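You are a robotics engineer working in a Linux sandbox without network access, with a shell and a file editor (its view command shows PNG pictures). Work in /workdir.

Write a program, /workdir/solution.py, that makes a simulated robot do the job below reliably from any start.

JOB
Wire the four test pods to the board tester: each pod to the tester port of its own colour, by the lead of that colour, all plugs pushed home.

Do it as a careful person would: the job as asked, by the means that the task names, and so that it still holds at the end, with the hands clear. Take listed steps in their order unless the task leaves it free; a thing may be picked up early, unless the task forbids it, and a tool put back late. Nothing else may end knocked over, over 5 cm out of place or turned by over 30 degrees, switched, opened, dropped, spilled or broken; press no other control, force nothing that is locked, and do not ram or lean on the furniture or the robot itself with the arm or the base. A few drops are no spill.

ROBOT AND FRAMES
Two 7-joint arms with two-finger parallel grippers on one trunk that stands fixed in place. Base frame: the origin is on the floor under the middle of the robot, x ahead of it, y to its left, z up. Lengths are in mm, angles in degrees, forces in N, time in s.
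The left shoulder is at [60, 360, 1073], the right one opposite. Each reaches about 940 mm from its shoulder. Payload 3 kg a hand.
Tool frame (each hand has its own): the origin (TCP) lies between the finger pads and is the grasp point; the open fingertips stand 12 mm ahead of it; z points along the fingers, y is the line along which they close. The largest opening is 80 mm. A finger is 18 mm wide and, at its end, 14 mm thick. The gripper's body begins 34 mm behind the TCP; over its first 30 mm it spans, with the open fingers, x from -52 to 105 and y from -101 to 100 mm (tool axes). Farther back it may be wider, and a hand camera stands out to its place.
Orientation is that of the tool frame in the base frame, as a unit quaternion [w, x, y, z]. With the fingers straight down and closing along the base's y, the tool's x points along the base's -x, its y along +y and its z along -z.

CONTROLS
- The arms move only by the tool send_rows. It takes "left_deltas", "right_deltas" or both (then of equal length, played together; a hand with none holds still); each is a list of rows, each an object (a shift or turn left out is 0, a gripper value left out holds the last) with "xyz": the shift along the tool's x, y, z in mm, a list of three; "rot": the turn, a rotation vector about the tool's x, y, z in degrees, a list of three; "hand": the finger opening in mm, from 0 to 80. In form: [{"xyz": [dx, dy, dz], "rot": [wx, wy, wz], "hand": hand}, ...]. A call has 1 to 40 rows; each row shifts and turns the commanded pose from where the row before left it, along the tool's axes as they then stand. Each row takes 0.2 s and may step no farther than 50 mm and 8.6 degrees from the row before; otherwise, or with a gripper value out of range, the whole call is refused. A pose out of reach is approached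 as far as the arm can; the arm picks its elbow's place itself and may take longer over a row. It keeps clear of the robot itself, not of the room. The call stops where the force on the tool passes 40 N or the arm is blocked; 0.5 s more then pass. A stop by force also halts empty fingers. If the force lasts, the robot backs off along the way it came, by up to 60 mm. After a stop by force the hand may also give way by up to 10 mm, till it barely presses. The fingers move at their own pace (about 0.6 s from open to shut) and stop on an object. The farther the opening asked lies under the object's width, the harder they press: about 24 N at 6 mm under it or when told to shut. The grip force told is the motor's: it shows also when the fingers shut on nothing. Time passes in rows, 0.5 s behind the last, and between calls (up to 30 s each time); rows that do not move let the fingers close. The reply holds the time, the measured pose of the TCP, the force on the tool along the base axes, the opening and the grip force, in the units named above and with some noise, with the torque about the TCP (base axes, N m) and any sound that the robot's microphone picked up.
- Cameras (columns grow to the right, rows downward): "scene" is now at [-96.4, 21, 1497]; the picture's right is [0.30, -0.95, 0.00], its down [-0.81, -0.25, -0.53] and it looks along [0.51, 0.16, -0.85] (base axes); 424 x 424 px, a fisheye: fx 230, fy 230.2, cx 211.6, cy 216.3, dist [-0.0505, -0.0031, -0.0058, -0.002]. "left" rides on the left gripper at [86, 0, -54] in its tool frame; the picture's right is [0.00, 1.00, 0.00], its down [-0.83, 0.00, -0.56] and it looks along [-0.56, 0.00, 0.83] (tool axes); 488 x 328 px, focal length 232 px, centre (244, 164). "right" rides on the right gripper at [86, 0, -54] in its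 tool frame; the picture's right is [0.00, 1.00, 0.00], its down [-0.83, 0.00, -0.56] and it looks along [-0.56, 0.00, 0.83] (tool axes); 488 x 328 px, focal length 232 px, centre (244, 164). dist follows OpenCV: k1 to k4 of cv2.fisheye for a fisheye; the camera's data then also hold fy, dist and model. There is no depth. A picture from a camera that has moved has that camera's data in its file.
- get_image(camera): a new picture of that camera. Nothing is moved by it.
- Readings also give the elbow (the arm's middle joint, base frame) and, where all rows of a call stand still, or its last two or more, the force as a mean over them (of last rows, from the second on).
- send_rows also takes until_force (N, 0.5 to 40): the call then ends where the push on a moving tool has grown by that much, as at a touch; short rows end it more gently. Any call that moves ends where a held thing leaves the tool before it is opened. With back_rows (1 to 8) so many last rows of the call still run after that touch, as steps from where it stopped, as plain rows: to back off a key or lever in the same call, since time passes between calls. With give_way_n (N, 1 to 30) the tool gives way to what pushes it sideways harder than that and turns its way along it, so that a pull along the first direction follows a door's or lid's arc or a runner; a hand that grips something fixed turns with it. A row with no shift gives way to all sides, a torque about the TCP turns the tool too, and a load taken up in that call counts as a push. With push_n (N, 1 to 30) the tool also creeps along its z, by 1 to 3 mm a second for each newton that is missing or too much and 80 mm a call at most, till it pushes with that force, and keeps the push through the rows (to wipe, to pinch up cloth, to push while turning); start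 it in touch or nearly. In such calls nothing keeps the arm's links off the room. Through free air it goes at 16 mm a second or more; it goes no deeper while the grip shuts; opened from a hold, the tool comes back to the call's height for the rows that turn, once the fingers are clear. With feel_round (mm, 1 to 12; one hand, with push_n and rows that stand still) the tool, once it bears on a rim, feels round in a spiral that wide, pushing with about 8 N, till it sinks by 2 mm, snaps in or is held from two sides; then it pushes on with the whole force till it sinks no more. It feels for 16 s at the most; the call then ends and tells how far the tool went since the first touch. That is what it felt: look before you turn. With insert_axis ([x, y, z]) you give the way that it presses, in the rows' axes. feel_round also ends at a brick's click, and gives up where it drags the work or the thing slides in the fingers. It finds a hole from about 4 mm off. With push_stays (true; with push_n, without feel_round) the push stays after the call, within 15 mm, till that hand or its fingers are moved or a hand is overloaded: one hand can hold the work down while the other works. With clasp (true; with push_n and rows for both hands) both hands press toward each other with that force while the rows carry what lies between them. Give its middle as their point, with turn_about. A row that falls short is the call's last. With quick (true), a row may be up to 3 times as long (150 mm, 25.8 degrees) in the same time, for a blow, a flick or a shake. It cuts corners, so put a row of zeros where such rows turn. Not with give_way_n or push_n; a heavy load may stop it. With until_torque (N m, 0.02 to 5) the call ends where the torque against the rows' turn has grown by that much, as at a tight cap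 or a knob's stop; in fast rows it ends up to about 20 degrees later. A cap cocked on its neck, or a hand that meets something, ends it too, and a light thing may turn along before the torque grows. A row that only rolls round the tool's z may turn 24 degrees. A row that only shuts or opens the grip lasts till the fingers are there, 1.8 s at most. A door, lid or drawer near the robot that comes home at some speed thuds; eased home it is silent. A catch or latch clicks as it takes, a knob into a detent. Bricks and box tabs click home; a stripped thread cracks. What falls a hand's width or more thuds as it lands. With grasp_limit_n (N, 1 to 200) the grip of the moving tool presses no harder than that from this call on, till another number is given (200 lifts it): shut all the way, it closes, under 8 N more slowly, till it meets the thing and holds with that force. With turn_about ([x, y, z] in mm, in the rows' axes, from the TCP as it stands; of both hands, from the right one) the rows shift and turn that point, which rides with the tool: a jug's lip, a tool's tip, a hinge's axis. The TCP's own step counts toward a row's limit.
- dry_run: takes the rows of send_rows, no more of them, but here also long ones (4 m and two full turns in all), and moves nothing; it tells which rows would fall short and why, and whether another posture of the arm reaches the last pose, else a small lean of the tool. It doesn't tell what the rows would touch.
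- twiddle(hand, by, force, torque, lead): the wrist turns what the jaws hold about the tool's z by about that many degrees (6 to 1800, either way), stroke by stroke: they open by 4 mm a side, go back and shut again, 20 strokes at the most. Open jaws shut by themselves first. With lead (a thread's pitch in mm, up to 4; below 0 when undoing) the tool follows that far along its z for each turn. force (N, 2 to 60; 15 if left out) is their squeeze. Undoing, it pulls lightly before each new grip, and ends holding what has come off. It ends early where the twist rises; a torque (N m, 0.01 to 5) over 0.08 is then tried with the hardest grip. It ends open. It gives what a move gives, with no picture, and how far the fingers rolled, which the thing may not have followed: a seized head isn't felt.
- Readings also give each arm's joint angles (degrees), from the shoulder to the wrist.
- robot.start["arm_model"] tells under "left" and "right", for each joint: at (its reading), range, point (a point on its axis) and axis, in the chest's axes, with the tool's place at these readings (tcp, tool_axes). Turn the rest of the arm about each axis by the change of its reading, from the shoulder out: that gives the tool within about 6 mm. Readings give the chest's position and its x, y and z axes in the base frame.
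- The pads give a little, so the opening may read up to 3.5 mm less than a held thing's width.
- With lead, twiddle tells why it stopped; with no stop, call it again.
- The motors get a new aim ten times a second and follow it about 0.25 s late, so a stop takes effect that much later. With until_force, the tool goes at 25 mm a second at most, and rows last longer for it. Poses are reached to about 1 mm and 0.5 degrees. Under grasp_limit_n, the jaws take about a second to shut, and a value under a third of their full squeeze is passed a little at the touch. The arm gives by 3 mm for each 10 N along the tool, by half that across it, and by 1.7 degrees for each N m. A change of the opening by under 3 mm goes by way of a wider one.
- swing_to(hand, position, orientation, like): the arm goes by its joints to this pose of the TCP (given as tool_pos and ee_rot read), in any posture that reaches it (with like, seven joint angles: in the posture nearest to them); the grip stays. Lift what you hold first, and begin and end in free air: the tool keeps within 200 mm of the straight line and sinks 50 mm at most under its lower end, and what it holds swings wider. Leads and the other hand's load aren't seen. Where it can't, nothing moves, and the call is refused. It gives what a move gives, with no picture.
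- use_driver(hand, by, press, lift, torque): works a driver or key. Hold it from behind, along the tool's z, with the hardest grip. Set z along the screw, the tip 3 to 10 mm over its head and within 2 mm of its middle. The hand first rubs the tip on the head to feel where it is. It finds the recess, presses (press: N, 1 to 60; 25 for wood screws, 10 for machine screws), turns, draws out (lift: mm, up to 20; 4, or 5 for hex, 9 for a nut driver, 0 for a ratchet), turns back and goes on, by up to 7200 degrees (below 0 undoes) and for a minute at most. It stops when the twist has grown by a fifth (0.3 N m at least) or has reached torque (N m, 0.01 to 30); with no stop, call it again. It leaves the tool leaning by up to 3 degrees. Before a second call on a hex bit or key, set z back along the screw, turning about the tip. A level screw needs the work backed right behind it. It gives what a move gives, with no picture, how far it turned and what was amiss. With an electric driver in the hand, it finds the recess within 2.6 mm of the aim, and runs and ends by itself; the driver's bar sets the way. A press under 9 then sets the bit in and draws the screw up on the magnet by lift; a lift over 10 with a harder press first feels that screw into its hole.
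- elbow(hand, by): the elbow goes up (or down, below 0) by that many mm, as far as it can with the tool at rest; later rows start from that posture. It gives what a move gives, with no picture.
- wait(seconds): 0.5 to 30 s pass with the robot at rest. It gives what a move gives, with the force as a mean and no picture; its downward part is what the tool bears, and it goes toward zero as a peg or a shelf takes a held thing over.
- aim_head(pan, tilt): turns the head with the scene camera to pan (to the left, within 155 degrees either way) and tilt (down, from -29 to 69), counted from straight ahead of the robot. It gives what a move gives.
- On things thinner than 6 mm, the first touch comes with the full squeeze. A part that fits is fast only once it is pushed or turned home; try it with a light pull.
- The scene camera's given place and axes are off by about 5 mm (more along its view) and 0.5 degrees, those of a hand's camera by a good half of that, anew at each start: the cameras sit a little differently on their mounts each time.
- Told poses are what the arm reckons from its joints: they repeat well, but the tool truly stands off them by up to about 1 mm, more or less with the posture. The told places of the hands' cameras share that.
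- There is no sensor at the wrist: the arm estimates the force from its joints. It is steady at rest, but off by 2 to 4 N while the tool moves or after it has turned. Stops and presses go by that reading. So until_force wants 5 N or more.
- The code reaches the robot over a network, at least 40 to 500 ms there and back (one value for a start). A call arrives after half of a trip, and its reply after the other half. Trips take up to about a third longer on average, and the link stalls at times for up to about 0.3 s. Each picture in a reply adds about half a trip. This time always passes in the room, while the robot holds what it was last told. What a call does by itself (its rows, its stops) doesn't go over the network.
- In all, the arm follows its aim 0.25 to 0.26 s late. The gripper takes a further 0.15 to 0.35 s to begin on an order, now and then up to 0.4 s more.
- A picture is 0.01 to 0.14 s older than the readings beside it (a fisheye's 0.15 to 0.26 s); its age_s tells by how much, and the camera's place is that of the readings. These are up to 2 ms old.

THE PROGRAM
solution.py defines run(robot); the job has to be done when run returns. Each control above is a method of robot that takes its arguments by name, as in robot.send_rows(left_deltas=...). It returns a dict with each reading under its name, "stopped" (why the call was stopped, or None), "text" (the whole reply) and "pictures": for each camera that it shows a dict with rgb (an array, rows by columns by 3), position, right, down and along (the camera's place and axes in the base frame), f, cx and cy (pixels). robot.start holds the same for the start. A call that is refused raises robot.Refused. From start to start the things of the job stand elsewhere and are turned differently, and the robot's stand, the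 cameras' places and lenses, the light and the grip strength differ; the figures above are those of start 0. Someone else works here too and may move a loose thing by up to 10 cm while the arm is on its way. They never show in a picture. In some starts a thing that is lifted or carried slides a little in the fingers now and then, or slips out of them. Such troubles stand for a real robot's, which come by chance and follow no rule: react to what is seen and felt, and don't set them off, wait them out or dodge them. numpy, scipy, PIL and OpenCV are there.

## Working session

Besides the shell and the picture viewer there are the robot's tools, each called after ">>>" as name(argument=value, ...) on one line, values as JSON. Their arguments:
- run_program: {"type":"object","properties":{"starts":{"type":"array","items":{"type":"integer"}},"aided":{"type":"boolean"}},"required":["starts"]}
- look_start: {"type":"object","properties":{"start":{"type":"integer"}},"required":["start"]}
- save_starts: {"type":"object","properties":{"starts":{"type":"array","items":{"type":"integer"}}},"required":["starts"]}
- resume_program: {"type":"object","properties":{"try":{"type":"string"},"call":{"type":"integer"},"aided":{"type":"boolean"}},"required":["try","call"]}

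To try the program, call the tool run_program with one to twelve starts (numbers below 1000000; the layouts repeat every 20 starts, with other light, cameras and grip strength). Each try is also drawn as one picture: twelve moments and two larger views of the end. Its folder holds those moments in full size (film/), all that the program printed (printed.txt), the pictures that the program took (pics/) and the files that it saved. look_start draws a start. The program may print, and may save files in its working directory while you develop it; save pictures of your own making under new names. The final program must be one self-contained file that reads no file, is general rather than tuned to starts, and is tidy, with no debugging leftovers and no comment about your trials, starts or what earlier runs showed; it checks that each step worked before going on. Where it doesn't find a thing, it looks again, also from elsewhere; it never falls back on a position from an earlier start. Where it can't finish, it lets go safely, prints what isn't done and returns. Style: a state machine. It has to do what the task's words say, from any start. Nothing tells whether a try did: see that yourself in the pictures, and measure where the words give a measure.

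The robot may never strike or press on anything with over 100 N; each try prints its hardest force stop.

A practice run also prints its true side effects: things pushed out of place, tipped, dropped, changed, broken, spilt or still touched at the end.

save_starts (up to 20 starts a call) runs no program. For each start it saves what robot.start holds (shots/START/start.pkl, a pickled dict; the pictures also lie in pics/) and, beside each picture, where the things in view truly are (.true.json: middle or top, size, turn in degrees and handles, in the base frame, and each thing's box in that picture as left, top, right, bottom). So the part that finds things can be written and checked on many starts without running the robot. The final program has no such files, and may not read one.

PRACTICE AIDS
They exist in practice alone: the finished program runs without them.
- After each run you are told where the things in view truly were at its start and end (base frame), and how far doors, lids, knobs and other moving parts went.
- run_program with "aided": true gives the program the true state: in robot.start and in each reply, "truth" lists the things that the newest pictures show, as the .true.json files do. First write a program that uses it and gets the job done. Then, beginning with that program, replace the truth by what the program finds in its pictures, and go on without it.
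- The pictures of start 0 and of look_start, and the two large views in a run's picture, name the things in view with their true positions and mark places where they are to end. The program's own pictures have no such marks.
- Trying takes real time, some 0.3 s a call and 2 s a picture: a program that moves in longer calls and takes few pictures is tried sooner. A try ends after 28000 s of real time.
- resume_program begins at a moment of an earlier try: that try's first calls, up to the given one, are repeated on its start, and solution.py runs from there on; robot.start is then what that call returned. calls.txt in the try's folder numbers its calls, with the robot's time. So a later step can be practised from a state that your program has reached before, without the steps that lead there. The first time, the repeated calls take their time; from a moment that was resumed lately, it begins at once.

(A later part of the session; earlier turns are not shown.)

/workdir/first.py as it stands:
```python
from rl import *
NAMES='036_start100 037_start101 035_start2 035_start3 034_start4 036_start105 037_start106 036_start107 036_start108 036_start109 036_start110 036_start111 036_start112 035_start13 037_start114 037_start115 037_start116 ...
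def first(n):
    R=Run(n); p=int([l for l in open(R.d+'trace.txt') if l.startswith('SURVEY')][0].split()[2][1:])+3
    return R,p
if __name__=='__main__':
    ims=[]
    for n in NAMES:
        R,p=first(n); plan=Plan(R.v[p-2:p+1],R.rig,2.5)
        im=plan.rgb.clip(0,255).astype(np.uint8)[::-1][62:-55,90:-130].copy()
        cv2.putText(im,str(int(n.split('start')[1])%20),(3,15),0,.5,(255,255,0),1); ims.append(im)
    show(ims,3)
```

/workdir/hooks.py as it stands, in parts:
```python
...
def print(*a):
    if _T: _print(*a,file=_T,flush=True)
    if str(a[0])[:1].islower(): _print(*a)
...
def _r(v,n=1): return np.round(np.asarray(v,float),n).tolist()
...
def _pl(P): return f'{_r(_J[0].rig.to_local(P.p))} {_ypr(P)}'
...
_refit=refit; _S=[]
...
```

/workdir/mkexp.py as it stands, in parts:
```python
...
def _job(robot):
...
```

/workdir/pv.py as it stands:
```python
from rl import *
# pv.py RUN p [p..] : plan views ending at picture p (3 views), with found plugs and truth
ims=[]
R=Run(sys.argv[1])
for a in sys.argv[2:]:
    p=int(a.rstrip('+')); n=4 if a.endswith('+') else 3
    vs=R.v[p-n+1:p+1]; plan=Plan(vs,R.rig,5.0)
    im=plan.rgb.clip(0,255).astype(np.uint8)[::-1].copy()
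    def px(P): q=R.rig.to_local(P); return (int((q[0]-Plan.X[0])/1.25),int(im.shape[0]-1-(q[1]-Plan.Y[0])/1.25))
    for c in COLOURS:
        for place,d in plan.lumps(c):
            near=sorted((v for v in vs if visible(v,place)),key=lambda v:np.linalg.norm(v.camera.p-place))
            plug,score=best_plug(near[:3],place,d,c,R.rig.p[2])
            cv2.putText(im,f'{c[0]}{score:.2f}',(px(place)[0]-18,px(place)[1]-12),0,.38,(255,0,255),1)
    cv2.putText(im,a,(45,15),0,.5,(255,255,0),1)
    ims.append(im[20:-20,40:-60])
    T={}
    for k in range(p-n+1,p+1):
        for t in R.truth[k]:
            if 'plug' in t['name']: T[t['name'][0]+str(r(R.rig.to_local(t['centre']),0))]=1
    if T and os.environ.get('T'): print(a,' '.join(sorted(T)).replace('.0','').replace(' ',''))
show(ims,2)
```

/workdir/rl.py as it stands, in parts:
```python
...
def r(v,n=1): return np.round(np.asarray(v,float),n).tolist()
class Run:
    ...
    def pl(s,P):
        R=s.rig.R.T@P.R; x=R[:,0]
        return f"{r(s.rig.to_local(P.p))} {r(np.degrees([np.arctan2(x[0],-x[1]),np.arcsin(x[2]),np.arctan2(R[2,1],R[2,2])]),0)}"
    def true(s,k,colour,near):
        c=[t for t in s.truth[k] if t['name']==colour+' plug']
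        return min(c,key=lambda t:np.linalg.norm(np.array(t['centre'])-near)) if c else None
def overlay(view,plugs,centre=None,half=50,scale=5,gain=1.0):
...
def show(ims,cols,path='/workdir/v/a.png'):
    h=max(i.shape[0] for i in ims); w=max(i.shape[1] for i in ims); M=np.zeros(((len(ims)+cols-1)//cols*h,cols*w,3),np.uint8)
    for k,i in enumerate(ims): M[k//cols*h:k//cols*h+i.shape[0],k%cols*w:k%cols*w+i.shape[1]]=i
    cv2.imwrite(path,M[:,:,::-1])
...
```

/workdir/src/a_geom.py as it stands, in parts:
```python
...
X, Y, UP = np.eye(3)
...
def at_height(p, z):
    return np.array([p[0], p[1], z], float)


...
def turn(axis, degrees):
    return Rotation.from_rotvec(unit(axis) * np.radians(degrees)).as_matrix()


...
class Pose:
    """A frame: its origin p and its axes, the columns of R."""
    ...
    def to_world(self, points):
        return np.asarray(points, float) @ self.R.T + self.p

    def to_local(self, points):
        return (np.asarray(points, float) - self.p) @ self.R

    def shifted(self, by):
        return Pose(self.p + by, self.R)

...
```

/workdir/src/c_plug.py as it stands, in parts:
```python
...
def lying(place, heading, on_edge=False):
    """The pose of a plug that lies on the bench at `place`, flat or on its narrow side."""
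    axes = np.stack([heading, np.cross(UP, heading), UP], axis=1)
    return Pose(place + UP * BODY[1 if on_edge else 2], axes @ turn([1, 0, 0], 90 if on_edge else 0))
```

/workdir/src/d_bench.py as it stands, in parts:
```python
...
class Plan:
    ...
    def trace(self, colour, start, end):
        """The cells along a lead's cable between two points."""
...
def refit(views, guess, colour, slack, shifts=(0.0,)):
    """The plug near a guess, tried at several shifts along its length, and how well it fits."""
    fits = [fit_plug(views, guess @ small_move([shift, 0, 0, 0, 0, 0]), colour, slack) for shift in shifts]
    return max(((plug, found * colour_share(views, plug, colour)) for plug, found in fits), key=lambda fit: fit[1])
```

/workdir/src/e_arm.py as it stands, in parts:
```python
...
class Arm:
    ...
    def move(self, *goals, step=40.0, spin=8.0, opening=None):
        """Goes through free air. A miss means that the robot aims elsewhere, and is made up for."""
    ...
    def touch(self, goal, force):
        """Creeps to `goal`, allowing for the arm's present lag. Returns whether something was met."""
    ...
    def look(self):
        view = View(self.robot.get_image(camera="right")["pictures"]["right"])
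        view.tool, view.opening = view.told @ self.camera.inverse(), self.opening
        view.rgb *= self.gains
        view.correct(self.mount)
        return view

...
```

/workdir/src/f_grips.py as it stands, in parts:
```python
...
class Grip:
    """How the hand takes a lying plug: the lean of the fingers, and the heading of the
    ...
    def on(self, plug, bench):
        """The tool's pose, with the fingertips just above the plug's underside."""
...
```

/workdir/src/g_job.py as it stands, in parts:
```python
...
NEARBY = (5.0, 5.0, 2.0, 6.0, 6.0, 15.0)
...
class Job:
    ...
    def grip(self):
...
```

```bash
cd /workdir && sed -n 1,137p runs/042_start107/trace.txt | cut -c1-170 | grep -vE "aside|push_n|INSERT>|RELEASE>|CARRY>|held p" 
```

```text
SURVEY>CHOOSE #19 p9 t31 
CHOOSE>GRIP #26 p12 t40 red None [-61.6, -63.2, 6.5] [-112.0, -2.0, 10.0] (30, 0) prep
   loose {'red': [[-62.0, -63.0], [274.0, -112.0]], 'yellow': [[-205.0, -136.0], [134.0, -95.0]], 'blue': [[-201.0, -96.0], [138.0, -56.0]], 'white': [[-134.0, -189.0], [
   watch p13 [0.75] [-61.3, -64.2, 5.9] [-113.0, 1.0, 14.0] err[-1.3, -1.3, -1.8] tilt 89
   #30 ['until_force'] at [-59.3, -65.2, 18.8] off [0.1, 0.6, -0.3] F [-1.0, 1.0, -0.0] w 24.6  
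GRIP>STAGE #31 p13 t54 
   #34 ['until_force'] at [-25.3, -111.9, 19.9] off [0.2, 0.7, 1.4] F [-1.0, 1.0, 3.0] w 16.2  
STAGE>CHOOSE #36 p13 t62 
CHOOSE>GRIP #43 p16 t71 yellow 1 [-204.9, -135.7, 5.0] [-84.0, -1.0, -1.0] (50.0, 0.0) 
   loose {'red': [[-34.0, -111.0], [282.0, -114.0]], 'yellow': [[-205.0, -136.0], [135.0, -96.0]], 'blue': [[-202.0, -96.0], [138.0, -56.0]], 'white': [[-135.0, -189.0], 
   watch p17 [0.72] [-205.4, -136.1, 5.6] [-83.0, -1.0, -3.0] err[-0.9, 0.0, 0.7] tilt 90
   #47 ['until_force'] at [-199.8, -135.1, 16.1] off [0.2, 0.7, -0.2] F [-0.0, 0.0, 1.0] w 25.2  
GRIP>CARRY #48 p17 t83 
   #55 ['until_force'] at [-132.3, -9.9, 48.9] off [0.7, 1.0, 1.5] F [0.0, -0.0, 4.0] w 16.2  
CHOOSE>GRIP #66 p23 t110 yellow 5 [117.9, -94.8, 4.6] [92.0, -4.0, 2.0] (30.0, 0.0) 
   loose {'red': [[-50.0, -104.0], [281.0, -114.0]], 'yellow': [[118.0, -95.0]], 'blue': [[-202.0, -96.0], [138.0, -56.0]], 'white': [[-135.0, -189.0], [207.0, -175.0]]} 
   watch p24 [0.82] [117.9, -95.0, 4.2] [91.0, -3.0, 3.0] err[0.9, -0.2, -1.7] tilt 89
   #70 ['until_force'] at [116.1, -95.1, 18.7] off [0.9, 0.3, -0.3] F [0.0, 2.0, 0.0] w 25.2  
GRIP>STAGE #71 p24 t122 
   #74 ['until_force'] at [90.9, -134.8, 18.6] off [0.9, 0.4, -0.2] F [1.0, -0.0, 2.0] w 16.2  
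STAGE>TILT #74 p24 t126 yellow 5 [92.0, -136.0, 5.5] [76.0, 0.0, 0.0] (30.0, 0.0) 
TILT>CARRY #77 p24 t131 
   #84 ['until_force'] at [47.1, -3.2, 52.9] off [1.1, 0.1, 0.9] F [0.0, 1.0, 4.0] w 16.2  
CHOOSE>GRIP #103 p34 t168 red None [272.9, -102.9, 4.6] [63.0, -5.0, 3.0] (30, 0) towprep
   loose {'red': [[273.0, -103.0]], 'blue': [[-202.0, -96.0], [138.0, -56.0]], 'white': [[-135.0, -190.0], [207.0, -175.0]]} []
   watch p35 [0.81] [272.6, -103.1, 4.2] [61.0, -0.0, 4.0] err[-0.2, 0.3, -0.8] tilt 90
   #107 ['until_force'] at [270.9, -101.6, 18.7] off [0.2, 0.7, -0.3] F [1.0, -1.0, 2.0] w 25.2  
GRIP>TOW #108 p35 t177 
TOW>STAGE #110 p35 t183 
   #113 ['until_force'] at [270.2, -166.8, 19.6] off [1.5, 0.5, -0.2] F [0.0, 1.0, -0.0] w 15.9  
STAGE>CHOOSE #115 p35 t192 
CHOOSE>GRIP #122 p38 t199 red None [58.2, -89.6, 5.1] [-164.0, -0.0, -0.0] (30, 0) prep
   loose {'red': [[58.0, -90.0], [279.0, -169.0]], 'blue': [[-202.0, -96.0], [138.0, -56.0]], 'white': [[-135.0, -190.0], [207.0, -175.0]]} ['r>w']
   watch p39 [0.77] [57.5, -89.5, 4.9] [-164.0, 2.0, -1.0] err[-0.3, -1.0, -1.1] tilt 91
   #126 ['until_force'] at [58.3, -90.5, 19.3] off [1.0, 1.4, -1.3] F [0.0, -0.0, 1.0] w 24.9  
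GRIP>STAGE #127 p39 t213 
   #130 ['until_force'] at [185.4, -80.1, 19.3] off [0.7, 1.4, -0.8] F [-0.0, -0.0, 1.0] w 15.9  
STAGE>CHOOSE #132 p39 t222 
CHOOSE>GRIP #139 p42 t230 red 3 [279.4, -170.1, 4.8] [112.0, -4.0, -2.0] (30.0, 0.0) 
   loose {'red': [[187.0, -81.0], [279.0, -170.0]], 'blue': [[-203.0, -96.0], [137.0, -56.0]], 'white': [[-135.0, -190.0], [206.0, -175.0]]} ['r>w']
   watch p43 [0.81] [279.4, -170.0, 5.3] [114.0, -3.0, -1.0] err[0.4, 0.0, 0.4] tilt 90
   #143 ['until_force'] at [276.9, -171.0, 18.3] off [0.9, 0.4, -1.1] F [1.0, 2.0, -0.0] w 24.9  
GRIP>STAGE #144 p43 t243 
   #147 ['until_force'] at [282.6, -182.5, 19.2] off [1.6, 0.5, -1.3] F [-0.0, 0.0, -0.0] w 15.9  
STAGE>TILT #147 p43 t247 red 3 [284.0, -184.0, 5.5] [54.0, 0.0, 0.0] (30.0, 0.0) 
TILT>CARRY #150 p43 t251 
   #157 ['until_force'] at [-15.2, -1.3, 54.8] off [2.8, 2.4, 0.9] F [-0.0, 0.0, 1.0] w 16.2  stopped in row 3 TOUCH
CHOOSE>GRIP #168 p49 t281 red 0 [190.8, -66.1, 8.5] [62.0, -5.0, 90.0] (30, 0) 
   loose {'red': [[191.0, -66.0]], 'blue': [[-202.0, -96.0], [138.0, -56.0]], 'white': [[-135.0, -190.0], [207.0, -175.0]]} []
   watch p50 [0.79] [190.0, -66.2, 8.6] [62.0, -6.0, 92.0] err[-0.6, -1.4, -0.2] tilt 86
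   #172 ['until_force'] at [187.8, -65.9, 18.5] off [-0.0, 0.0, 0.2] F [-1.0, 1.0, 0.0] w 25.2  
GRIP>STAGE #173 p50 t292 
   #176 ['until_force'] at [186.4, -119.8, 18.9] off [0.2, -0.0, 0.7] F [-0.0, -0.0, -2.0] w 10.2  
STAGE>LAY_FLAT #177 p50 t297 red None [188.0, -120.0, 5.5] [62.0, 0.0, 0.0] (30, 0.0) 
   watch p51 [0.72] [188.8, -117.3, 7.7] [50.0, -1.0, 90.0] err[-0.5, -0.2, -0.1] tilt 90
LAY_FLAT>CHOOSE #183 p51 t308 
CHOOSE>GRIP #190 p54 t315 red 0 [183.7, -123.5, 5.8] [49.0, -2.0, -7.0] (30.0, 0.0) 
   loose {'red': [[184.0, -123.0]], 'blue': [[-203.0, -96.0], [137.0, -56.0]], 'white': [[-135.0, -190.0], [206.0, -175.0]]} []
   watch p55 [0.69] [182.8, -123.6, 7.4] [50.0, -3.0, -19.0] err[-0.3, 1.2, -2.3] tilt 89
   #194 ['until_force'] at [181.1, -122.3, 19.0] off [-0.1, -0.1, 1.1] F [0.0, 2.0, -0.0] w 25.5  
GRIP>STAGE #195 p55 t326 
   #198 ['until_force'] at [162.8, -126.8, 18.9] off [0.4, -0.0, 0.8] F [-0.0, -0.0, -1.0] w 18.6  
STAGE>CHOOSE #200 p55 t332 
CHOOSE>GRIP #207 p58 t340 red 0 [170.0, -121.4, 7.6] [49.0, -2.0, 89.0] (30, 0) 
   loose {'red': [[170.0, -121.0]], 'blue': [[-203.0, -96.0], [138.0, -56.0]], 'white': [[-135.0, -190.0], [207.0, -175.0]]} []
   watch p59 [0.76] [170.4, -122.3, 10.6] [48.0, -1.0, 90.0] err[0.9, 2.7, -0.5] tilt 90
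   #211 ['until_force'] at [169.3, -120.3, 20.0] off [0.8, -0.1, 1.3] F [0.0, 0.0, -0.0] w 24.6  
GRIP>STAGE #212 p59 t350 
   #215 ['until_force'] at [150.0, -134.7, 20.4] off [0.4, 0.5, 2.8] F [-0.0, -2.0, 4.0] w 10.2  
STAGE>LAY_FLAT #216 p59 t354 red None [152.0, -136.0, 5.5] [48.0, 0.0, 0.0] (30, 0.0) 
   watch p60 [0.73] [151.7, -133.6, 10.0] [45.0, -3.0, 90.0] err[-0.4, 2.1, -0.4] tilt 90
LAY_FLAT>CHOOSE #222 p60 t365 
CHOOSE>GRIP #229 p63 t372 red 0 [151.8, -132.6, 7.5] [43.0, -1.0, 91.0] (30, 0) 
   loose {'red': [[152.0, -133.0]], 'blue': [[-202.0, -96.0], [138.0, -56.0]], 'white': [[-135.0, -189.0], [206.0, -175.0]]} []
   watch p64 [0.67] [151.1, -132.0, 8.0] [43.0, -0.0, 92.0] err[-0.9, -0.0, -1.1] tilt 90
   #233 ['until_force'] at [150.2, -130.3, 18.7] off [0.8, 0.2, 1.4] F [1.0, -1.0, -0.0] w 25.2  
GRIP>STAGE #234 p64 t382 
   #237 ['until_force'] at [139.6, -142.4, 18.8] off [1.5, 0.2, 1.5] F [-0.0, -1.0, 0.0] w 10.2  
STAGE>LAY_FLAT #238 p64 t386 red None [140.0, -144.0, 5.5] [43.0, 0.0, 0.0] (30, 0.0) 
   watch p65 [0.7] [142.7, -143.5, 10.1] [41.0, 1.0, 90.0] err[1.3, 2.1, -1.1] tilt 90
LAY_FLAT>CHOOSE #244 p65 t397 
CHOOSE>GRIP #251 p68 t404 red 0 [141.0, -142.2, 6.7] [42.0, -4.0, 11.0] (30.0, 0.0) 
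   loose {'red': [[141.0, -142.0]], 'blue': [[-203.0, -96.0], [138.0, -56.0]], 'white': [[-135.0, -190.0], [206.0, -175.0]]} []
   watch p69 [0.7] [141.0, -142.3, 8.0] [42.0, -3.0, 17.0] err[0.3, 0.1, -2.0] tilt 90
   #255 ['until_force'] at [139.2, -141.0, 18.7] off [0.6, -0.1, 2.2] F [-0.0, 0.0, 1.0] w 25.5  
GRIP>STAGE #256 p69 t414 
   #259 ['until_force'] at [150.6, -126.7, 18.8] off [0.4, -0.0, 2.2] F [0.0, -0.0, -1.0] w 18.9  
STAGE>CHOOSE #261 p69 t420 
CHOOSE>GRIP #268 p72 t427 red 0 [157.0, -122.5, 7.4] [46.0, -2.0, 89.0] (30, 0) 
   loose {'red': [[157.0, -122.0]], 'blue': [[-203.0, -96.0], [138.0, -56.0]], 'white': [[-135.0, -190.0], [206.0, -175.0]]} []
   watch p73 [0.69] [157.6, -123.1, 10.0] [45.0, -1.0, 91.0] err[0.4, 2.0, -1.0] tilt 90
   #272 ['until_force'] at [156.3, -121.9, 19.6] off [0.6, -0.2, 2.3] F [-1.0, -1.0, 1.0] w 24.9  
GRIP>STAGE #273 p73 t437 
   #276 ['until_force'] at [138.0, -142.7, 19.3] off [0.4, -0.5, 2.9] F [0.0, 0.0, 3.0] w 10.2  
STAGE>LAY_FLAT #277 p73 t441 red None [140.0, -144.0, 5.5] [45.0, 0.0, 0.0] (30, 0.0) 
   watch p74 [0.76] [140.5, -142.2, 10.7] [42.0, -1.0, 90.0] err[0.8, 2.7, -0.5] tilt 90
LAY_FLAT>CHOOSE #283 p74 t452 
CHOOSE>GRIP #290 p77 t459 red 0 [139.8, -140.4, 7.7] [39.0, -2.0, 90.0] (30, 0) 
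   loose {'red': [[140.0, -140.0]], 'blue': [[-202.0, -96.0], [138.0, -56.0]], 'white': [[-135.0, -189.0], [207.0, -175.0]]} []
   watch p78 [0.78] [138.8, -139.8, 7.9] [39.0, 0.0, 93.0] err[-1.1, -0.1, -0.8] tilt 90
   #294 ['until_force'] at [136.6, -139.0, 18.8] off [0.3, -0.9, 2.5] F [0.0, -2.0, -0.0] w 25.2  
GRIP>STAGE #295 p78 t469 
   #298 ['until_force'] at [151.2, -134.5, 19.5] off [1.0, -1.0, 3.0] F [1.0, 0.0, 0.0] w 10.2  
STAGE>LAY_FLAT #299 p78 t473 red None [152.0, -136.0, 5.5] [39.0, 0.0, 0.0] (30, 0.0) 
   watch p79 [0.72] [153.3, -135.9, 10.9] [40.0, -5.0, 90.0] err[0.1, 3.0, -0.9] tilt 90
LAY_FLAT>CHOOSE #305 p79 t484 
CHOOSE>GRIP #312 p82 t491 blue 2 [-202.5, -96.2, 4.3] [-85.0, -1.0, -2.0] (15, 0) 
   loose {'red': [[152.0, -136.0]], 'blue': [[-203.0, -96.0], [138.0, -56.0]], 'white': [[-135.0, -190.0], [207.0, -175.0]]} []
   watch p83 [0.7] [-201.9, -96.4, 4.5] [-85.0, 1.0, -3.0] err[-1.6, -0.0, -0.4] tilt 90
   #316 ['until_force'] at [-201.5, -96.9, 18.2] off [1.2, -1.9, 1.8] F [1.0, -1.0, 2.0] w 25.2  
GRIP>STAGE #317 p83 t501 
   #320 ['until_force'] at [-195.3, -120.0, 19.0] off [1.3, -1.9, 2.0] F [-0.0, 0.0, 0.0] w 15.9  
STAGE>CHOOSE #322 p83 t507 
```

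```bash
cd /workdir && python3 pv.py 042_start107 12 16 23 30 38 42 49 54 2>&1 | tail -3
```

```text
(no output)
```

View /workdir/v/a.png

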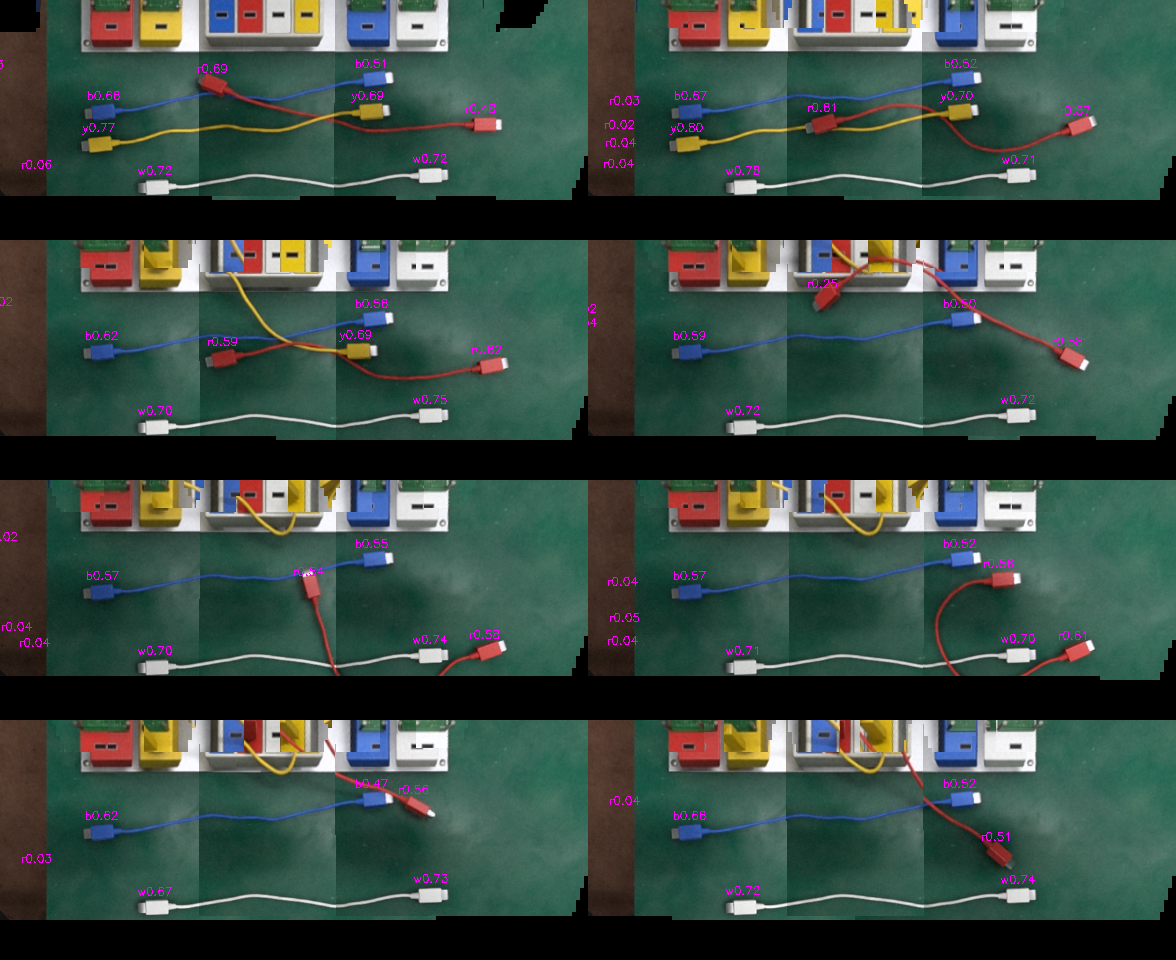

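```bash
cd /workdir && cut -c1-150 runs/042_start119/trace.txt | grep -vE "aside|push_n|INSERT>|RELEASE>|CARRY>|held p|seat " | awk '/blue/ && !f {f=1} f' | head -64
```

```text
CHOOSE>GRIP #26 p12 t41 blue 2 [-178.9, -47.7, 4.9] [-88.0, -1.0, -0.0] (30.0, 0.0) 
   loose {'red': [[-231.0, -88.0], [107.0, -134.0]], 'yellow': [[-128.0, -58.0], [211.0, -88.0]], 'blue': [[-179.0, -48.0], [163.0, -48.0]], 'white': 
   watch p13 [0.73] [-179.1, -47.9, 5.0] [-88.0, 2.0, 0.0] err[-1.3, 0.2, -0.8] tilt 90
   #30 ['until_force'] at [-177.5, -47.9, 18.9] off [-0.8, 0.0, 0.5] F [-1.0, -0.0, 0.0] w 25.2  
GRIP>STAGE #31 p13 t54 
   #34 ['until_force'] at [-158.2, -128.0, 19.6] off [-0.3, -0.2, 0.8] F [-0.0, 1.0, -0.0] w 16.2  
STAGE>TILT #34 p13 t58 blue 2 [-160.0, -128.0, 5.5] [-88.0, 0.0, 0.0] (30.0, 0.0) 
TILT>CARRY #37 p13 t63 
   #44 ['until_force'] at [-48.8, -2.4, 55.8] off [-0.8, -0.2, 2.1] F [-1.0, -1.0, 2.0] w 16.5  
CHOOSE>UNPLUG #54 p19 t90 
   #56 ['until_force'] at [-47.6, -1.6, 47.0] off [-0.3, -0.1, -1.1] F [0.0, 0.0, -1.0] w 19.4  
UNPLUG>TOW #60 p19 t106 
   #62 [] at [-23.2, -342.3, 129.3] off [-5.7, 62.3, -0.7] F [2.0, 1.0, -0.0] w 16.5  right hand out of reach, approached as far as the arm can
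TOW>STAGE #62 p19 t111 
   #68 ['until_force'] at [-120.0, -141.6, 16.4] off [-0.1, 0.0, 0.4] F [1.0, -1.0, 0.0] w 16.5  
STAGE>CHOOSE #70 p19 t123 
CHOOSE>GRIP #77 p22 t131 blue None [109.1, -100.8, 8.5] [163.0, -7.0, -1.0] (30, 0) prep
   loose {'red': [[-232.0, -88.0], [107.0, -134.0]], 'yellow': [[-129.0, -59.0], [211.0, -88.0]], 'blue': [[-125.0, -141.0], [109.0, -101.0]], 'white'
   watch p23 [0.73] [108.6, -102.3, 9.6] [164.0, -10.0, -0.0] err[-1.6, -1.0, -0.5] tilt 83
   #81 ['until_force'] at [108.3, -104.0, 22.3] off [-0.2, -0.1, -0.0] F [-1.0, -1.0, -0.0] w 25.5  
GRIP>STAGE #82 p23 t145 
   #85 ['until_force'] at [149.7, -63.1, 19.9] off [-0.5, 1.3, -0.1] F [-1.0, 0.0, 2.0] w 16.2  
STAGE>CHOOSE #87 p23 t158 
CHOOSE>GRIP #94 p26 t167 blue 2 [-126.4, -141.0, 7.8] [-60.0, -0.0, -11.0] (50.0, 0.0) 
   loose {'red': [[-231.0, -88.0], [107.0, -134.0]], 'yellow': [[-129.0, -59.0], [211.0, -88.0]], 'blue': [[-126.0, -141.0], [160.0, -62.0]], 'white':
   watch p27 [0.65] [-126.8, -141.3, 8.5] [-60.0, 0.0, -15.0] err[-0.1, 1.1, -1.1] tilt 90
   #98 ['until_force'] at [-122.5, -138.5, 15.9] off [-0.3, 0.8, 0.3] F [0.0, 2.0, 2.0] w 25.2  
GRIP>STAGE #99 p27 t178 
   #102 ['until_force'] at [-107.0, -141.5, 16.0] off [-0.0, 0.6, 0.0] F [1.0, 1.0, 1.0] w 18.8  
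STAGE>CHOOSE #104 p27 t185 
CHOOSE>GRIP #111 p30 t193 blue 2 [-110.8, -144.1, 7.6] [-59.0, -2.0, -8.0] (50.0, 0.0) 
   loose {'red': [[-231.0, -89.0], [107.0, -134.0]], 'yellow': [[-128.0, -60.0], [211.0, -88.0]], 'blue': [[-111.0, -144.0], [160.0, -60.0]], 'white':
   watch p31 [0.65] [-111.5, -144.2, 8.0] [-60.0, -1.0, -14.0] err[-0.7, 0.9, -1.7] tilt 90
   #115 ['until_force'] at [-107.2, -141.8, 16.3] off [-0.7, 0.2, 0.5] F [1.0, 1.0, 0.0] w 24.9  
GRIP>STAGE #116 p31 t206 
   #119 ['until_force'] at [-95.9, -133.8, 16.1] off [-1.4, -0.1, 0.6] F [-1.0, 0.0, 0.0] w 18.3  
STAGE>CHOOSE #121 p31 t212 
CHOOSE>GRIP #128 p34 t220 blue 2 [-101.6, -136.9, 7.8] [-61.0, 1.0, -9.0] (50.0, 0.0) 
   loose {'red': [[-232.0, -88.0], [107.0, -134.0]], 'yellow': [[-129.0, -59.0], [211.0, -88.0]], 'blue': [[-102.0, -137.0], [159.0, -58.0]], 'white':
   watch p35 [0.58] [-101.9, -137.2, 8.0] [-61.0, 1.0, -11.0] err[-0.6, 0.7, -1.8] tilt 90
   #132 ['until_force'] at [-97.9, -134.3, 15.6] off [-1.5, -0.0, 0.2] F [0.0, 2.0, 1.0] w 25.5  
GRIP>STAGE #133 p35 t233 
   #136 ['until_force'] at [-95.5, -141.6, 15.8] off [-0.8, -0.3, 0.4] F [0.0, -1.0, 1.0] w 18.3  
STAGE>CHOOSE #138 p35 t239 
CHOOSE>GRIP #153 p42 t259 blue 2 [-98.7, -144.7, 7.6] [-62.0, -1.0, -8.0] (50.0, 0.0) 
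   loose {'red': [[-231.0, -88.0], [102.0, -133.0]], 'yellow': [[-128.0, -60.0], [211.0, -88.0]], 'blue': [[-99.0, -145.0], [156.0, -54.0]], 'white': 
   watch p43 [0.6] [-99.6, -144.9, 7.2] [-62.0, -0.0, -12.0] err[-0.7, 1.0, -2.5] tilt 90
   #157 ['until_force'] at [-94.6, -142.2, 15.7] off [-0.7, -0.4, 0.2] F [1.0, -2.0, 1.0] w 25.2  
GRIP>STAGE #158 p43 t270 
   #161 ['until_force'] at [-96.0, -135.3, 19.2] off [-1.6, -0.8, 3.8] F [1.0, -1.0, 2.0] w 10.4  stopped in row 4 TOUCH
STAGE>CHOOSE #163 p43 t277 
CHOOSE>GRIP #170 p46 t286 blue 2 [-102.0, -153.1, 6.3] [-79.0, -3.0, 1.0] (50.0, 0.0) 
   loose {'red': [[-232.0, -88.0], [107.0, -134.0]], 'yellow': [[-128.0, -59.0], [211.0, -88.0]], 'blue': [[-102.0, -153.0], [170.0, -60.0]], 'white':
   watch p47 [0.58] [-102.1, -153.8, 7.5] [-80.0, -4.0, 2.0] err[-0.9, 0.6, -2.4] tilt 73
   #174 ['until_force'] at [-96.8, -152.6, 15.6] off [-0.9, -0.2, -0.8] F [-0.0, -2.0, 1.0] w 25.5  
GRIP>CARRY #175 p47 t298 
   #182 ['until_force'] at [-49.0, 0.4, 55.5] off [-0.8, -1.1, 0.9] F [-2.0, -2.0, 4.0] w 16.8  
CHOOSE>GRIP #193 p53 t325 blue 6 [172.4, -45.6, 5.2] [79.0, -3.0, -1.0] (30.0, 0.0) 
   loose {'red': [[-231.0, -88.0], [107.0, -134.0]], 'yellow': [[-128.0, -59.0], [211.0, -88.0]], 'blue': [[172.0, -46.0]], 'white': [[-123.0, -187.0]
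   watch p54 [0.66] [172.3, -45.1, 4.1] [78.0, -1.0, 0.0] err[0.8, 0.3, -0.7] tilt 90
   #197 ['until_force'] at [169.7, -43.9, 19.4] off [-0.2, 0.2, -0.3] F [3.0, 2.0, -0.0] w 21.5  
GRIP>STAGE #198 p54 t337 
   #201 ['until_force'] at [150.4, -135.5, 19.3] off [0.1, -0.4, -0.2] F [3.0, -2.0, 3.0] w 16.2  
STAGE>TILT #201 p54 t341 blue 6 [152.0, -136.0, 5.5] [63.0, 0.0, 0.0] (30.0, 0.0) 
```

```bash
cd /workdir && T=1 python3 pv.py 042_start119 12 19 22 26 2>&1 | tail -4; cat dry.py; cat rl.py | head -60
```

```text
12 b[-180,-48,6]b[162,-48,5]r[-232,-89,5]r[107,-133,5]w[-123,-186,5]w[217,-172,5]y[-129,-58,9]y[210,-88,5]
19 b[-48,9,43]b[162,-41,5]r[-232,-89,5]r[107,-133,5]w[-123,-186,5]w[217,-172,5]y[-129,-59,5]y[210,-88,5]
22 b[-126,-141,10]b[108,-101,10]r[-232,-89,5]r[107,-133,5]w[-123,-186,5]w[217,-172,5]y[-129,-59,5]y[210,-88,5]
26 b[-127,-140,10]b[158,-62,7]r[-232,-89,5]r[107,-133,5]w[-123,-186,5]w[217,-172,5]y[-129,-59,5]y[210,-88,5]
# offline: first decisions of CHOOSE on recorded scans
from first import *
class Fake:
    Refused=KeyError
    def __init__(s,R): s.start=R.start; s.start['pictures']['right']['rgb']=np.zeros((328,488,3))
    def dry_run(s,**k): return {}
def job(R,p,seated=()):
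    j=Job(Fake(R)); j.rig,j.colours=R.rig,R.names; j.seated=set(seated); j.views_from=lambda row:R.v[p-2:p+1]; j.arm.aim=R.v[p].tool
    return j
def decide(tag,R,j):
    t0=time.time(); st=j.choose(); t=j.task; xy=lambda P:str(r(R.rig.to_local(P.p)[:2],0)).replace('.0','').replace(' ','')
    s=f"{tag} {[x.upper[0]+'>'+x.lower[0] for x in j.crossings]} {''.join(c[0] for c in j.sequence([c for c in COLOURS if j.empty_sockets(c)]))} {st.name} {t.colour} {t.socket} {xy(t.plug)} {(t.grip.lean,t.grip.skew) if t.grip else ''} {'prep' if t.wired is not None else ''} {t.across or ''} {'tow' if t.tow else ''}"
    if t.grip:
        j.arm.aim=t.grip.on(t.plug,j.bench); t.grip=t.grip.straight(); s+=' -> '+xy(j.find_place())
    else: s+=f' push {r((t.push[1].p-t.push[0].p)@R.rig.R,0)}'
    print(s,f'{time.time()-t0:.0f}s',flush=True)
if __name__=='__main__':
    for k in map(int,sys.argv[1:]):
        R,p=first(NAMES[k]); decide(k,R,job(R,p))
import time,sys,glob,pickle,json,os
import numpy as np,cv2
exec(''.join(open(f).read() for f in sorted(glob.glob('/workdir/src/[a-z]_*.py'))))
def r(v,n=1): return np.round(np.asarray(v,float),n).tolist()
class Run:
    def __init__(s,name):
        s.d=glob.glob('/workdir/runs/%s*/'%name)[0] if '_' not in name else '/workdir/runs/%s/'%name
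        s.start,s.log=pickle.load(open(s.d+'log.pkl','rb'))
        fs=sorted((f for f in glob.glob(s.d+'pics/*.png') if '/000_' not in f),key=lambda f:int(f.split('/')[-1].split('_')[0]))
        cam=tool_pose(s.start,'right').inverse()@View(s.start['pictures']['right']).told
        s.v=[None];s.truth=[None];s.call=[None];w=80
        for i,(n,k,o,p) in enumerate(s.log):
            w=o.get('right_width',w)
            if n=='get_image':
                pic=dict(list(p.values())[0]); pic['rgb']=cv2.imread(fs[len(s.v)-1])[:,:,::-1]
                v=View(pic); v.tool=v.told@cam.inverse(); v.opening=w; s.v.append(v); s.truth.append(o.get('truth',[])); s.call.append(i+1)
        c=s.d+'cal.pkl'
        if os.path.exists(c): a=pickle.load(open(c,'rb'))
        else:
            for k in range(1,5):
                rig=find_rig(s.v[k])
                if rig is not None: break
            vs=s.v[k+1:k+1+len(RIG_VIEWS)]; rig,mount,counts,spread=calibrate(vs,rig); names,g=read_colours(vs,rig)
            a=(rig.p,rig.R,mount.p,mount.R,names,g); pickle.dump(a,open(c,'wb'))
        s.rig,s.mount,s.names,s.g=Pose(*a[:2]),Pose(*a[2:4]),a[4],a[5]
        for v in s.v[1:]: v.correct(s.mount); v.rgb*=s.g
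    def pl(s,P):
        R=s.rig.R.T@P.R; x=R[:,0]
        return f"{r(s.rig.to_local(P.p))} {r(np.degrees([np.arctan2(x[0],-x[1]),np.arcsin(x[2]),np.arctan2(R[2,1],R[2,2])]),0)}"
    def true(s,k,colour,near):
        c=[t for t in s.truth[k] if t['name']==colour+' plug']
        return min(c,key=lambda t:np.linalg.norm(np.array(t['centre'])-near)) if c else None
def overlay(view,plugs,centre=None,half=50,scale=5,gain=1.0):
    c=view.project(plugs[0].p if centre is None else centre).round().astype(int)
    M=np.array([[scale,0,-scale*(c[0]-half)+(scale-1)/2],[0,scale,-scale*(c[1]-half)+(scale-1)/2]],float)
    im=cv2.warpAffine((view.rgb*gain).clip(0,255).astype(np.uint8),M,(2*half*scale,)*2,flags=cv2.INTER_CUBIC)
    for P in plugs:
        pts,al,out,kinds=plug_edges(P.to_local(view.camera.p)); W=P.to_world(pts); vis=visible(view,W)
        for q,k,ok in zip(view.project(W),kinds,vis):
            cv2.circle(im,tuple((M@[q[0],q[1],1]).round().astype(int).tolist()),2,[(255,0,255),(0,255,255),(255,128,0)][k] if ok else (90,90,90),-1)
    return im
def show(ims,cols,path='/workdir/v/a.png'):
    h=max(i.shape[0] for i in ims); w=max(i.shape[1] for i in ims); M=np.zeros(((len(ims)+cols-1)//cols*h,cols*w,3),np.uint8)
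    for k,i in enumerate(ims): M[k//cols*h:k//cols*h+i.shape[0],k%cols*w:k%cols*w+i.shape[1]]=i
    cv2.imwrite(path,M[:,:,::-1])
def planimg(plan):
    m=plan.maps
    return np.hstack([plan.rgb.clip(0,255),255*np.stack([m['red']+m['yellow']+m['white'],m['yellow']+m['white'],m['blue']+m['white']],-1).clip(0,1)])[::-1].astype(np.uint8)
```

View /workdir/v/a.png

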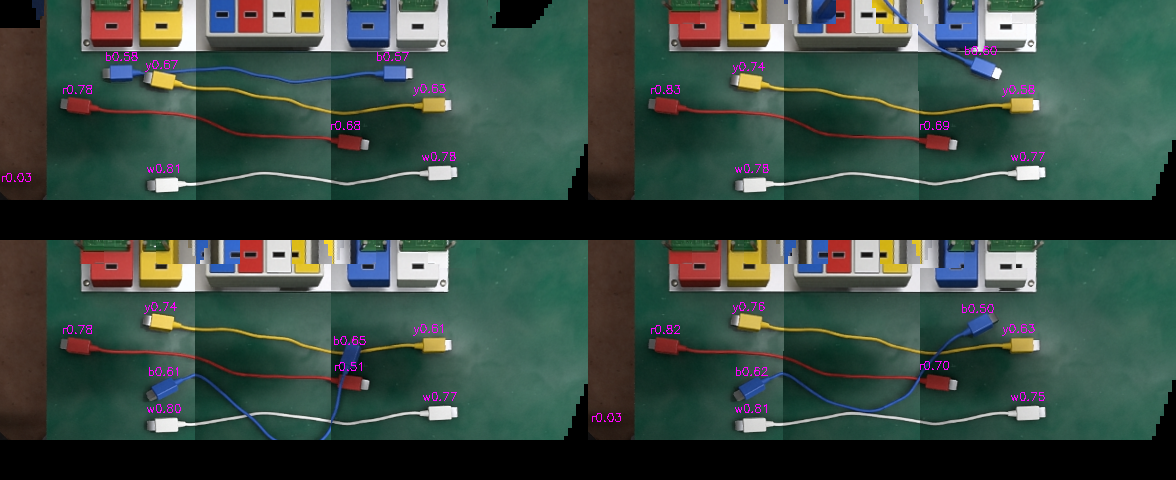

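```bash
cd /workdir && cat > sec.py <<'E'
import glob,re,ast,numpy as np
SX=[-190,-132,-48,-16,16,48,132,190]
out=[]
for f in sorted(glob.glob('runs/03[0-9]_*/trace.txt')+glob.glob('runs/04[2-9]_*/trace.txt')):
    L=open(f).read().split('\n'); prev=None; cur=None
    for i,l in enumerate(L):
        m=re.match(r'CHOOSE>(\w+) \S+ \S+ \S+ ?(\w+)? ?(\S+)? ?(\[.*?\])? ?(\[.*?\])?',l)
        if m:
            lo=None
            if L[i+1].startswith('   loose'): lo=ast.literal_eval(re.search(r'\{.*\}',L[i+1]).group(0))
            if prev and prev.get('rel'):
                c=prev['c']; now=lo.get(c) if lo else None
                out.append((f.split('/')[1],c,prev['s'],prev['second'],now[0] if now else None,m.group(1),m.group(5) if m.group(2)==c else ''))
            prev=None
            if lo and m.group(3) not in(None,'None') and len(lo.get(m.group(2),[]))==2:
                p=np.array(ast.literal_eval(m.group(4))[:2]); s=max(lo[m.group(2)],key=lambda q:np.hypot(*(np.array(q)-p)))
                prev=dict(c=m.group(2),s=int(m.group(3)),second=s)
        if l.startswith('RELEASE>') and prev: prev['rel']=1
print(len(out))
for n,c,s,a,b,st,h in sorted(out,key=lambda o:-o[3][1]):
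    if a[1]>-85: print(n[:3]+n[9:],c[0],SX[s],a,b,int(np.hypot(a[0]-SX[s],a[1]-5)),st,h)
E
python3 sec.py | sed 's/\.0//g; s/, /,/g' | awk '!s[$3 $4]++' | head -50
```

```text
100
03510 y 48 [-74,-34] None 128 UNPLUG 
03410 y 48 [-74,-35] None 128 UNPLUG 
042115 b 132 [-119,-47] [-116,-43] 256 GRIP [-87,-0,-3]
042119 b -48 [163,-48] None 217 UNPLUG 
042107 b -48 [137,-56] [132,-55] 194 GRIP [78,-3,1]
042114 b -48 [204,-56] [202,-46] 259 GRIP [74,-2,2]
042119 b -48 [170,-60] [172,-46] 227 GRIP [79,-3,-1]
036111 b -48 [141,-63] [139,-53] 200 GRIP [41,1,-2]
036110 b -48 [164,-64] [183,-55] 222 GRIP [67,-3,1]
036112 y 48 [-160,-64] [-159,-63] 219 GRIP [-56,-1,-3]
03510 b -48 [165,-65] [191,-53] 224 GRIP [69,-3,-0]
0352 b -48 [157,-66] [174,-61] 216 GRIP [59,-3,-1]
036109 b -48 [147,-66] [149,-57] 207 GRIP [47,-1,-2]
036108 y 48 [-148,-79] [-142,-73] 213 GRIP [-38,0,-4]
036112 b -48 [149,-79] [145,-72] 214 GRIP [54,-2,-1]
042105 y 48 [-149,-80] [-163,-75] 214 GRIP [-54,-0,-4]
042107 r -16 [187,-81] [191,-66] 220 GRIP [62,-5,90]
042115 y 48 [-165,-81] [-167,-79] 229 GRIP [-59,-1,-3]
036109 w 16 [272,-82] [262,-75] 270 GRIP [66,-2,1]
03410 b 132 [-233,-83] [-128,-72] 375 GRIP [-76,-2,-1]
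```

```bash
cd /workdir && cat > t1.py <<'E'
from rl import *
ims=[]
for name,p,c,xy,yaw in (('042_start119',27,'blue',(-126.8,-141.3),-60),('042_start119',35,'blue',(-101.9,-137.2),-61),('042_start107',55,'red',(182.8,-123.6),50),('042_start107',69,'red',(141,-142.3),42)):
    R=Run(name); v=R.v[p]; h=R.rig.R@np.array([np.sin(np.radians(yaw)),-np.cos(np.radians(yaw)),0])
    t=R.true(p,c,R.rig.to_world([*xy,5])); print(name,p,r(R.rig.to_local(t['centre'])),{k:t[k] for k in t if k not in('centre','name','box')})
    best=None
    for roll in range(-60,91,30):
        g=lying(R.rig.to_world([*xy,0]),h); g=Pose(at_height(g.p,R.rig.p[2]+7.3*abs(np.sin(np.radians(roll)))+4.3*abs(np.cos(np.radians(roll)))+1.2),g.R@turn(X,roll))
        o=[]
        for vs in ([v],R.v[p-3:p]):
            P,s=refit(vs,g,c,(5,5,1.5,15,5,15)); o.append(f'{s:.2f} {R.pl(P)}')
            if len(vs)==1 and (best is None or s>best[0]): best=(s,P)
        print('  ',roll,*o)
    ims.append(overlay(v,[best[1]],half=60,scale=3))
show(ims,4)
E
python3 t1.py | sed 's/\.0\b//g; s/, /,/g'
```

```text
042_start119 27 [-126.8,-140.4,9.9] {'size': [17,11,47],'yaw': -105,'tilt': 90,'foot_top_z': [760,779]}
   -60 0.50 [-126.1,-142.2,9.7] [-58,-1,-60] 0.38 [-126.4,-142.3,10.5] [-58,3,-68]
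   -30 0.67 [-126.7,-141.3,8.1] [-60,0,-20] 0.66 [-126.6,-141.2,9] [-60,1,-16]
   0 0.39 [-126.7,-141.8,6.4] [-61,1,-6] 0.66 [-126.6,-141.1,8] [-60,1,-13]
   30 0.71 [-126.8,-141.3,8] [-60,-1,38] 0.73 [-126.6,-141.1,9] [-60,0,41]
   60 0.69 [-126.8,-141.2,8.8] [-60,-1,44] 0.74 [-126.6,-141.1,9] [-60,1,43]
   90 0.43 [-126,-142.4,10] [-57,-1,115] 0.39 [-126.4,-141.2,8.6] [-59,1,104]
042_start119 35 [-102.1,-136.9,9.9] {'size': [17,11,47],'yaw': -106,'tilt': 90,'foot_top_z': [760,780]}
   -60 0.51 [-101.4,-137.7,11.5] [-60,0,-59] 0.37 [-101.5,-138.1,9] [-59,1,-59]
   -30 0.56 [-101.9,-137.2,7.7] [-61,0,-13] 0.57 [-102,-137.2,8.7] [-61,1,-11]
   0 0.43 [-101.7,-137.5,6.7] [-61,1,-2] 0.52 [-102.3,-137.3,7.7] [-61,1,-11]
   30 0.63 [-101.9,-137.2,7.5] [-61,-0,45] 0.68 [-101.9,-137,9] [-61,1,49]
   60 0.64 [-102,-137.2,9] [-61,0,50] 0.68 [-101.9,-137,9] [-61,1,50]
   90 0.24 [-101.4,-137.1,9.7] [-61,-4,91] 0.36 [-101.6,-137.2,9.4] [-60,0,102]
042_start107 55 [182.4,-123.8,10] {'size': [17,11,47],'yaw': 5,'tilt': 89,'foot_top_z': [760,780]}
   -60 0.71 [183.5,-123.7,9.4] [49,-2,-47] 0.76 [183.4,-123.5,9.8] [49,-1,-40]
   -30 0.78 [183.1,-123.5,7.8] [49,-1,-39] 0.74 [183.5,-123.5,9.7] [49,-1,-39]
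   0 0.36 [183,-123.1,5.8] [49,-0,-10] 0.51 [183.8,-123.5,6] [49,-2,-12]
   30 0.70 [182.9,-123.4,7.9] [49,-2,23] 0.51 [183.6,-123.6,10.6] [49,0,27]
   60 0.66 [183.2,-124,11.2] [48,-7,47] 0.43 [183.1,-123.8,6.5] [48,-2,61]
   90 0.51 [183.4,-123,7.5] [51,-6,126] 0.40 [182.8,-124.2,7.5] [47,-1,69]
042_start107 69 [140,-142.2,10] {'size': [17,11,47],'yaw': -3,'tilt': 90,'foot_top_z': [760,779]}
   -60 0.72 [141.5,-142.7,9.7] [42,-1,-46] 0.74 [141.2,-142.2,9.5] [42,-2,-39]
   -30 0.78 [141.1,-142.5,8] [42,-1,-39] 0.74 [141.2,-142.3,9.4] [42,-2,-38]
   0 0.32 [140.8,-142.2,5.9] [43,-1,-14] 0.57 [141.1,-142.2,8.2] [42,-3,23]
   30 0.71 [140.9,-142.3,8.1] [42,-2,25] 0.64 [141.2,-142.3,9.2] [42,-2,26]
   60 0.67 [141.1,-142.7,10.5] [41,-7,44] 0.39 [139.8,-142.9,8.7] [39,-4,58]
   90 0.54 [141.8,-141.6,7.3] [44,-6,120] 0.38 [140.6,-142.4,10.1] [40,1,85]
```

View /workdir/v/a.png

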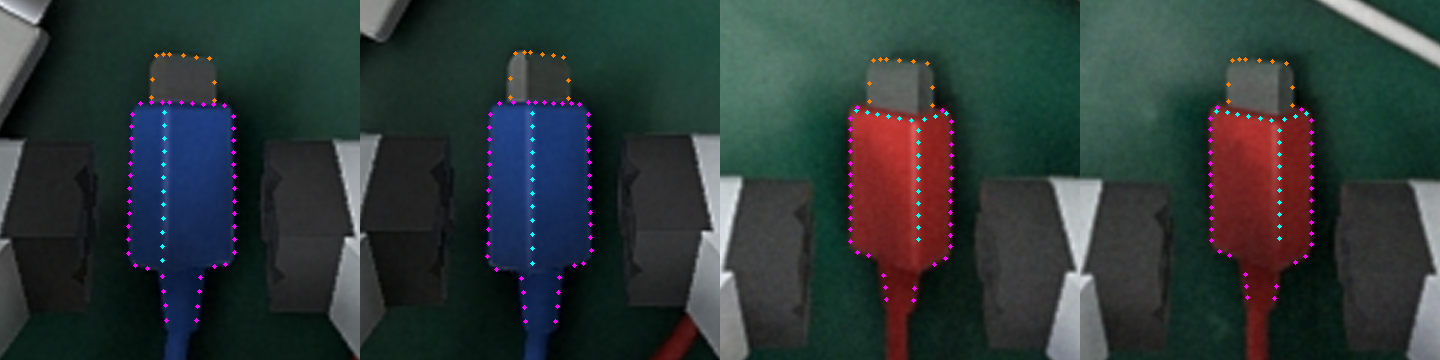

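```bash
cd /workdir && cat mkexp.py; cat e5.py; grep -n "" runs/042_start107/calls.txt | sed -n '172,176p' | cut -c1-150
```

```text
import sys,glob,numpy as np
from rl import *
R=Run(sys.argv[1]); A=lambda v:f'np.array({np.asarray(v).tolist()})'
cam=tool_pose(R.start,'right').inverse()@View(R.start['pictures']['right']).told
src=''.join(open(f).read() for f in sorted(glob.glob('src/[a-z]_*.py')))+open('hooks.py').read()
src+=f'''
def _job(robot):
    if 'right' not in robot.start['pictures']:
        robot.start=dict(robot.start,pictures=robot.get_image(camera='right')['pictures'])
    if 'right_tool_pos' not in robot.start:
        robot.start=dict(robot.send_rows(right_deltas=[{{}}]),pictures=robot.start['pictures'])
    j=Job(robot); _J[0]=j
    j.rig=Pose({A(R.rig.p)},{A(R.rig.R)}); j.colours={R.names!r}
    j.arm.mount=Pose({A(R.mount.p)},{A(R.mount.R)}); j.arm.gains={A(R.g)}.astype(np.float32); j.arm.camera=Pose({A(cam.p)},{A(cam.R)})
    return j
def _seated(j,look=True):
    if look: j.arm.look()
    o={{}}
    for x in j.robot.truth:
        if 'plug' in x['name']:
            q=j.rig.to_local(x['centre']); d=np.linalg.norm(SOCKETS[:,:2]-q[:2],axis=1)
            if d.min()<8: o[int(d.argmin())]=f"{{_r(q-SOCKETS[d.argmin()]-[0,0,14.5])}}/{{x['tilt']}}"
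    return ' '.join(f'{{k}}:{{o[k]}}' for k in sorted(o))
'''+open(sys.argv[2]).read()+'\n_run=exp\n'
open('solution.py','w').write(src)
def exp(robot):
    j=_job(robot); j.seated={1,5,4,7,2}; arm=j.arm
    def tr(tag):
        arm.look(); c=[t for t in robot.truth if t['name']=='blue plug' and t['centre'][2]<790]
        print(tag,_r(j.rig.to_local(arm.pose.p)),_r(arm.reply['right_contact_force']),[(_r(j.rig.to_local(t['centre']))) for t in c]); return c[0]
    t=tr('start'); h=facing(arm.aim); c=at_height(np.array(t['centre']),j.bench)
    plug=lying(c,h,True)
    tool=Grip(15).on(plug,j.bench); way=-tool.R[:,1]*np.copysign(1.0,tool.R[:,1]@j.front)
    top=tool.shifted(-6.5*way+(j.bench+17-finger_points(tool,0.0)[:,2].min())*UP)
    arm.grip(12.0); arm.move(top.shifted(6*UP))
    for a,z in ((0,-2.5),(6,-2),(13,-3.5),(18,-6),(23,-8.5),(23,-5),(23,0),(23,25)):
        arm.move(top.shifted(a*way+z*UP),step=2.0); tr(f'at {a} {z}')
172:172 290.3 s send_rows
173:173 291.7 s send_rows
174:174 292.0 s dry_run
175:175 293.9 s send_rows
176:176 295.3 s send_rows
```

```bash
cd /workdir && cat > e6.py <<'E'
def exp(robot):
    j=_job(robot); j.seated={1,5,3}; arm=j.arm; c='red'
    def hd(a): return j.rig.R@np.array([np.sin(np.radians(a)),-np.cos(np.radians(a)),0])
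    def tr(tag,P):
        v=arm.look(); t=min((t for t in robot.truth if t['name']==c+' plug'),key=lambda t:t['centre'][2])
        fits=[]
        for roll in (0,45,-45,90):
            g=lying(at_height(t['centre'],j.bench),P.R[:,0]); g=Pose(np.array(t['centre']),g.R@turn(X,roll)); fits.append(_refit([v],g,c,NEARBY))
        P,s=max(fits,key=lambda f:f[1])
        print(tag,_r(j.rig.to_local(t['centre'])),t['tilt'],_pl(P),[round(f[1],2) for f in fits]); return P
    g=Grip(30)
    for k,(x,y,a) in enumerate(((120,-170,35),(60,-180,20),(-16,-180,0),(-100,-175,-25),(-170,-150,-50))):
        P=lying(j.rig.to_world([x,y,0]),hd(a)); goal=g.on(P,j.bench)
        arm.move(arm.aim.shifted(22*UP),goal.shifted(22*UP),goal.shifted(5*UP),step=25.); arm.touch(goal,8.)
        arm.grip(30.); arm.move(arm.aim.shifted(25*UP)); robot.wait(seconds=2)
        P=tr(f'put {x} {y}',P)
        arm.move(g.on(P,j.bench).shifted(10*UP),g.on(P,j.bench),step=10.); arm.grip(0.); print('w',arm.opening)
E
python3 mkexp.py 042_start107 e6.py
```

```text
(no output)
```

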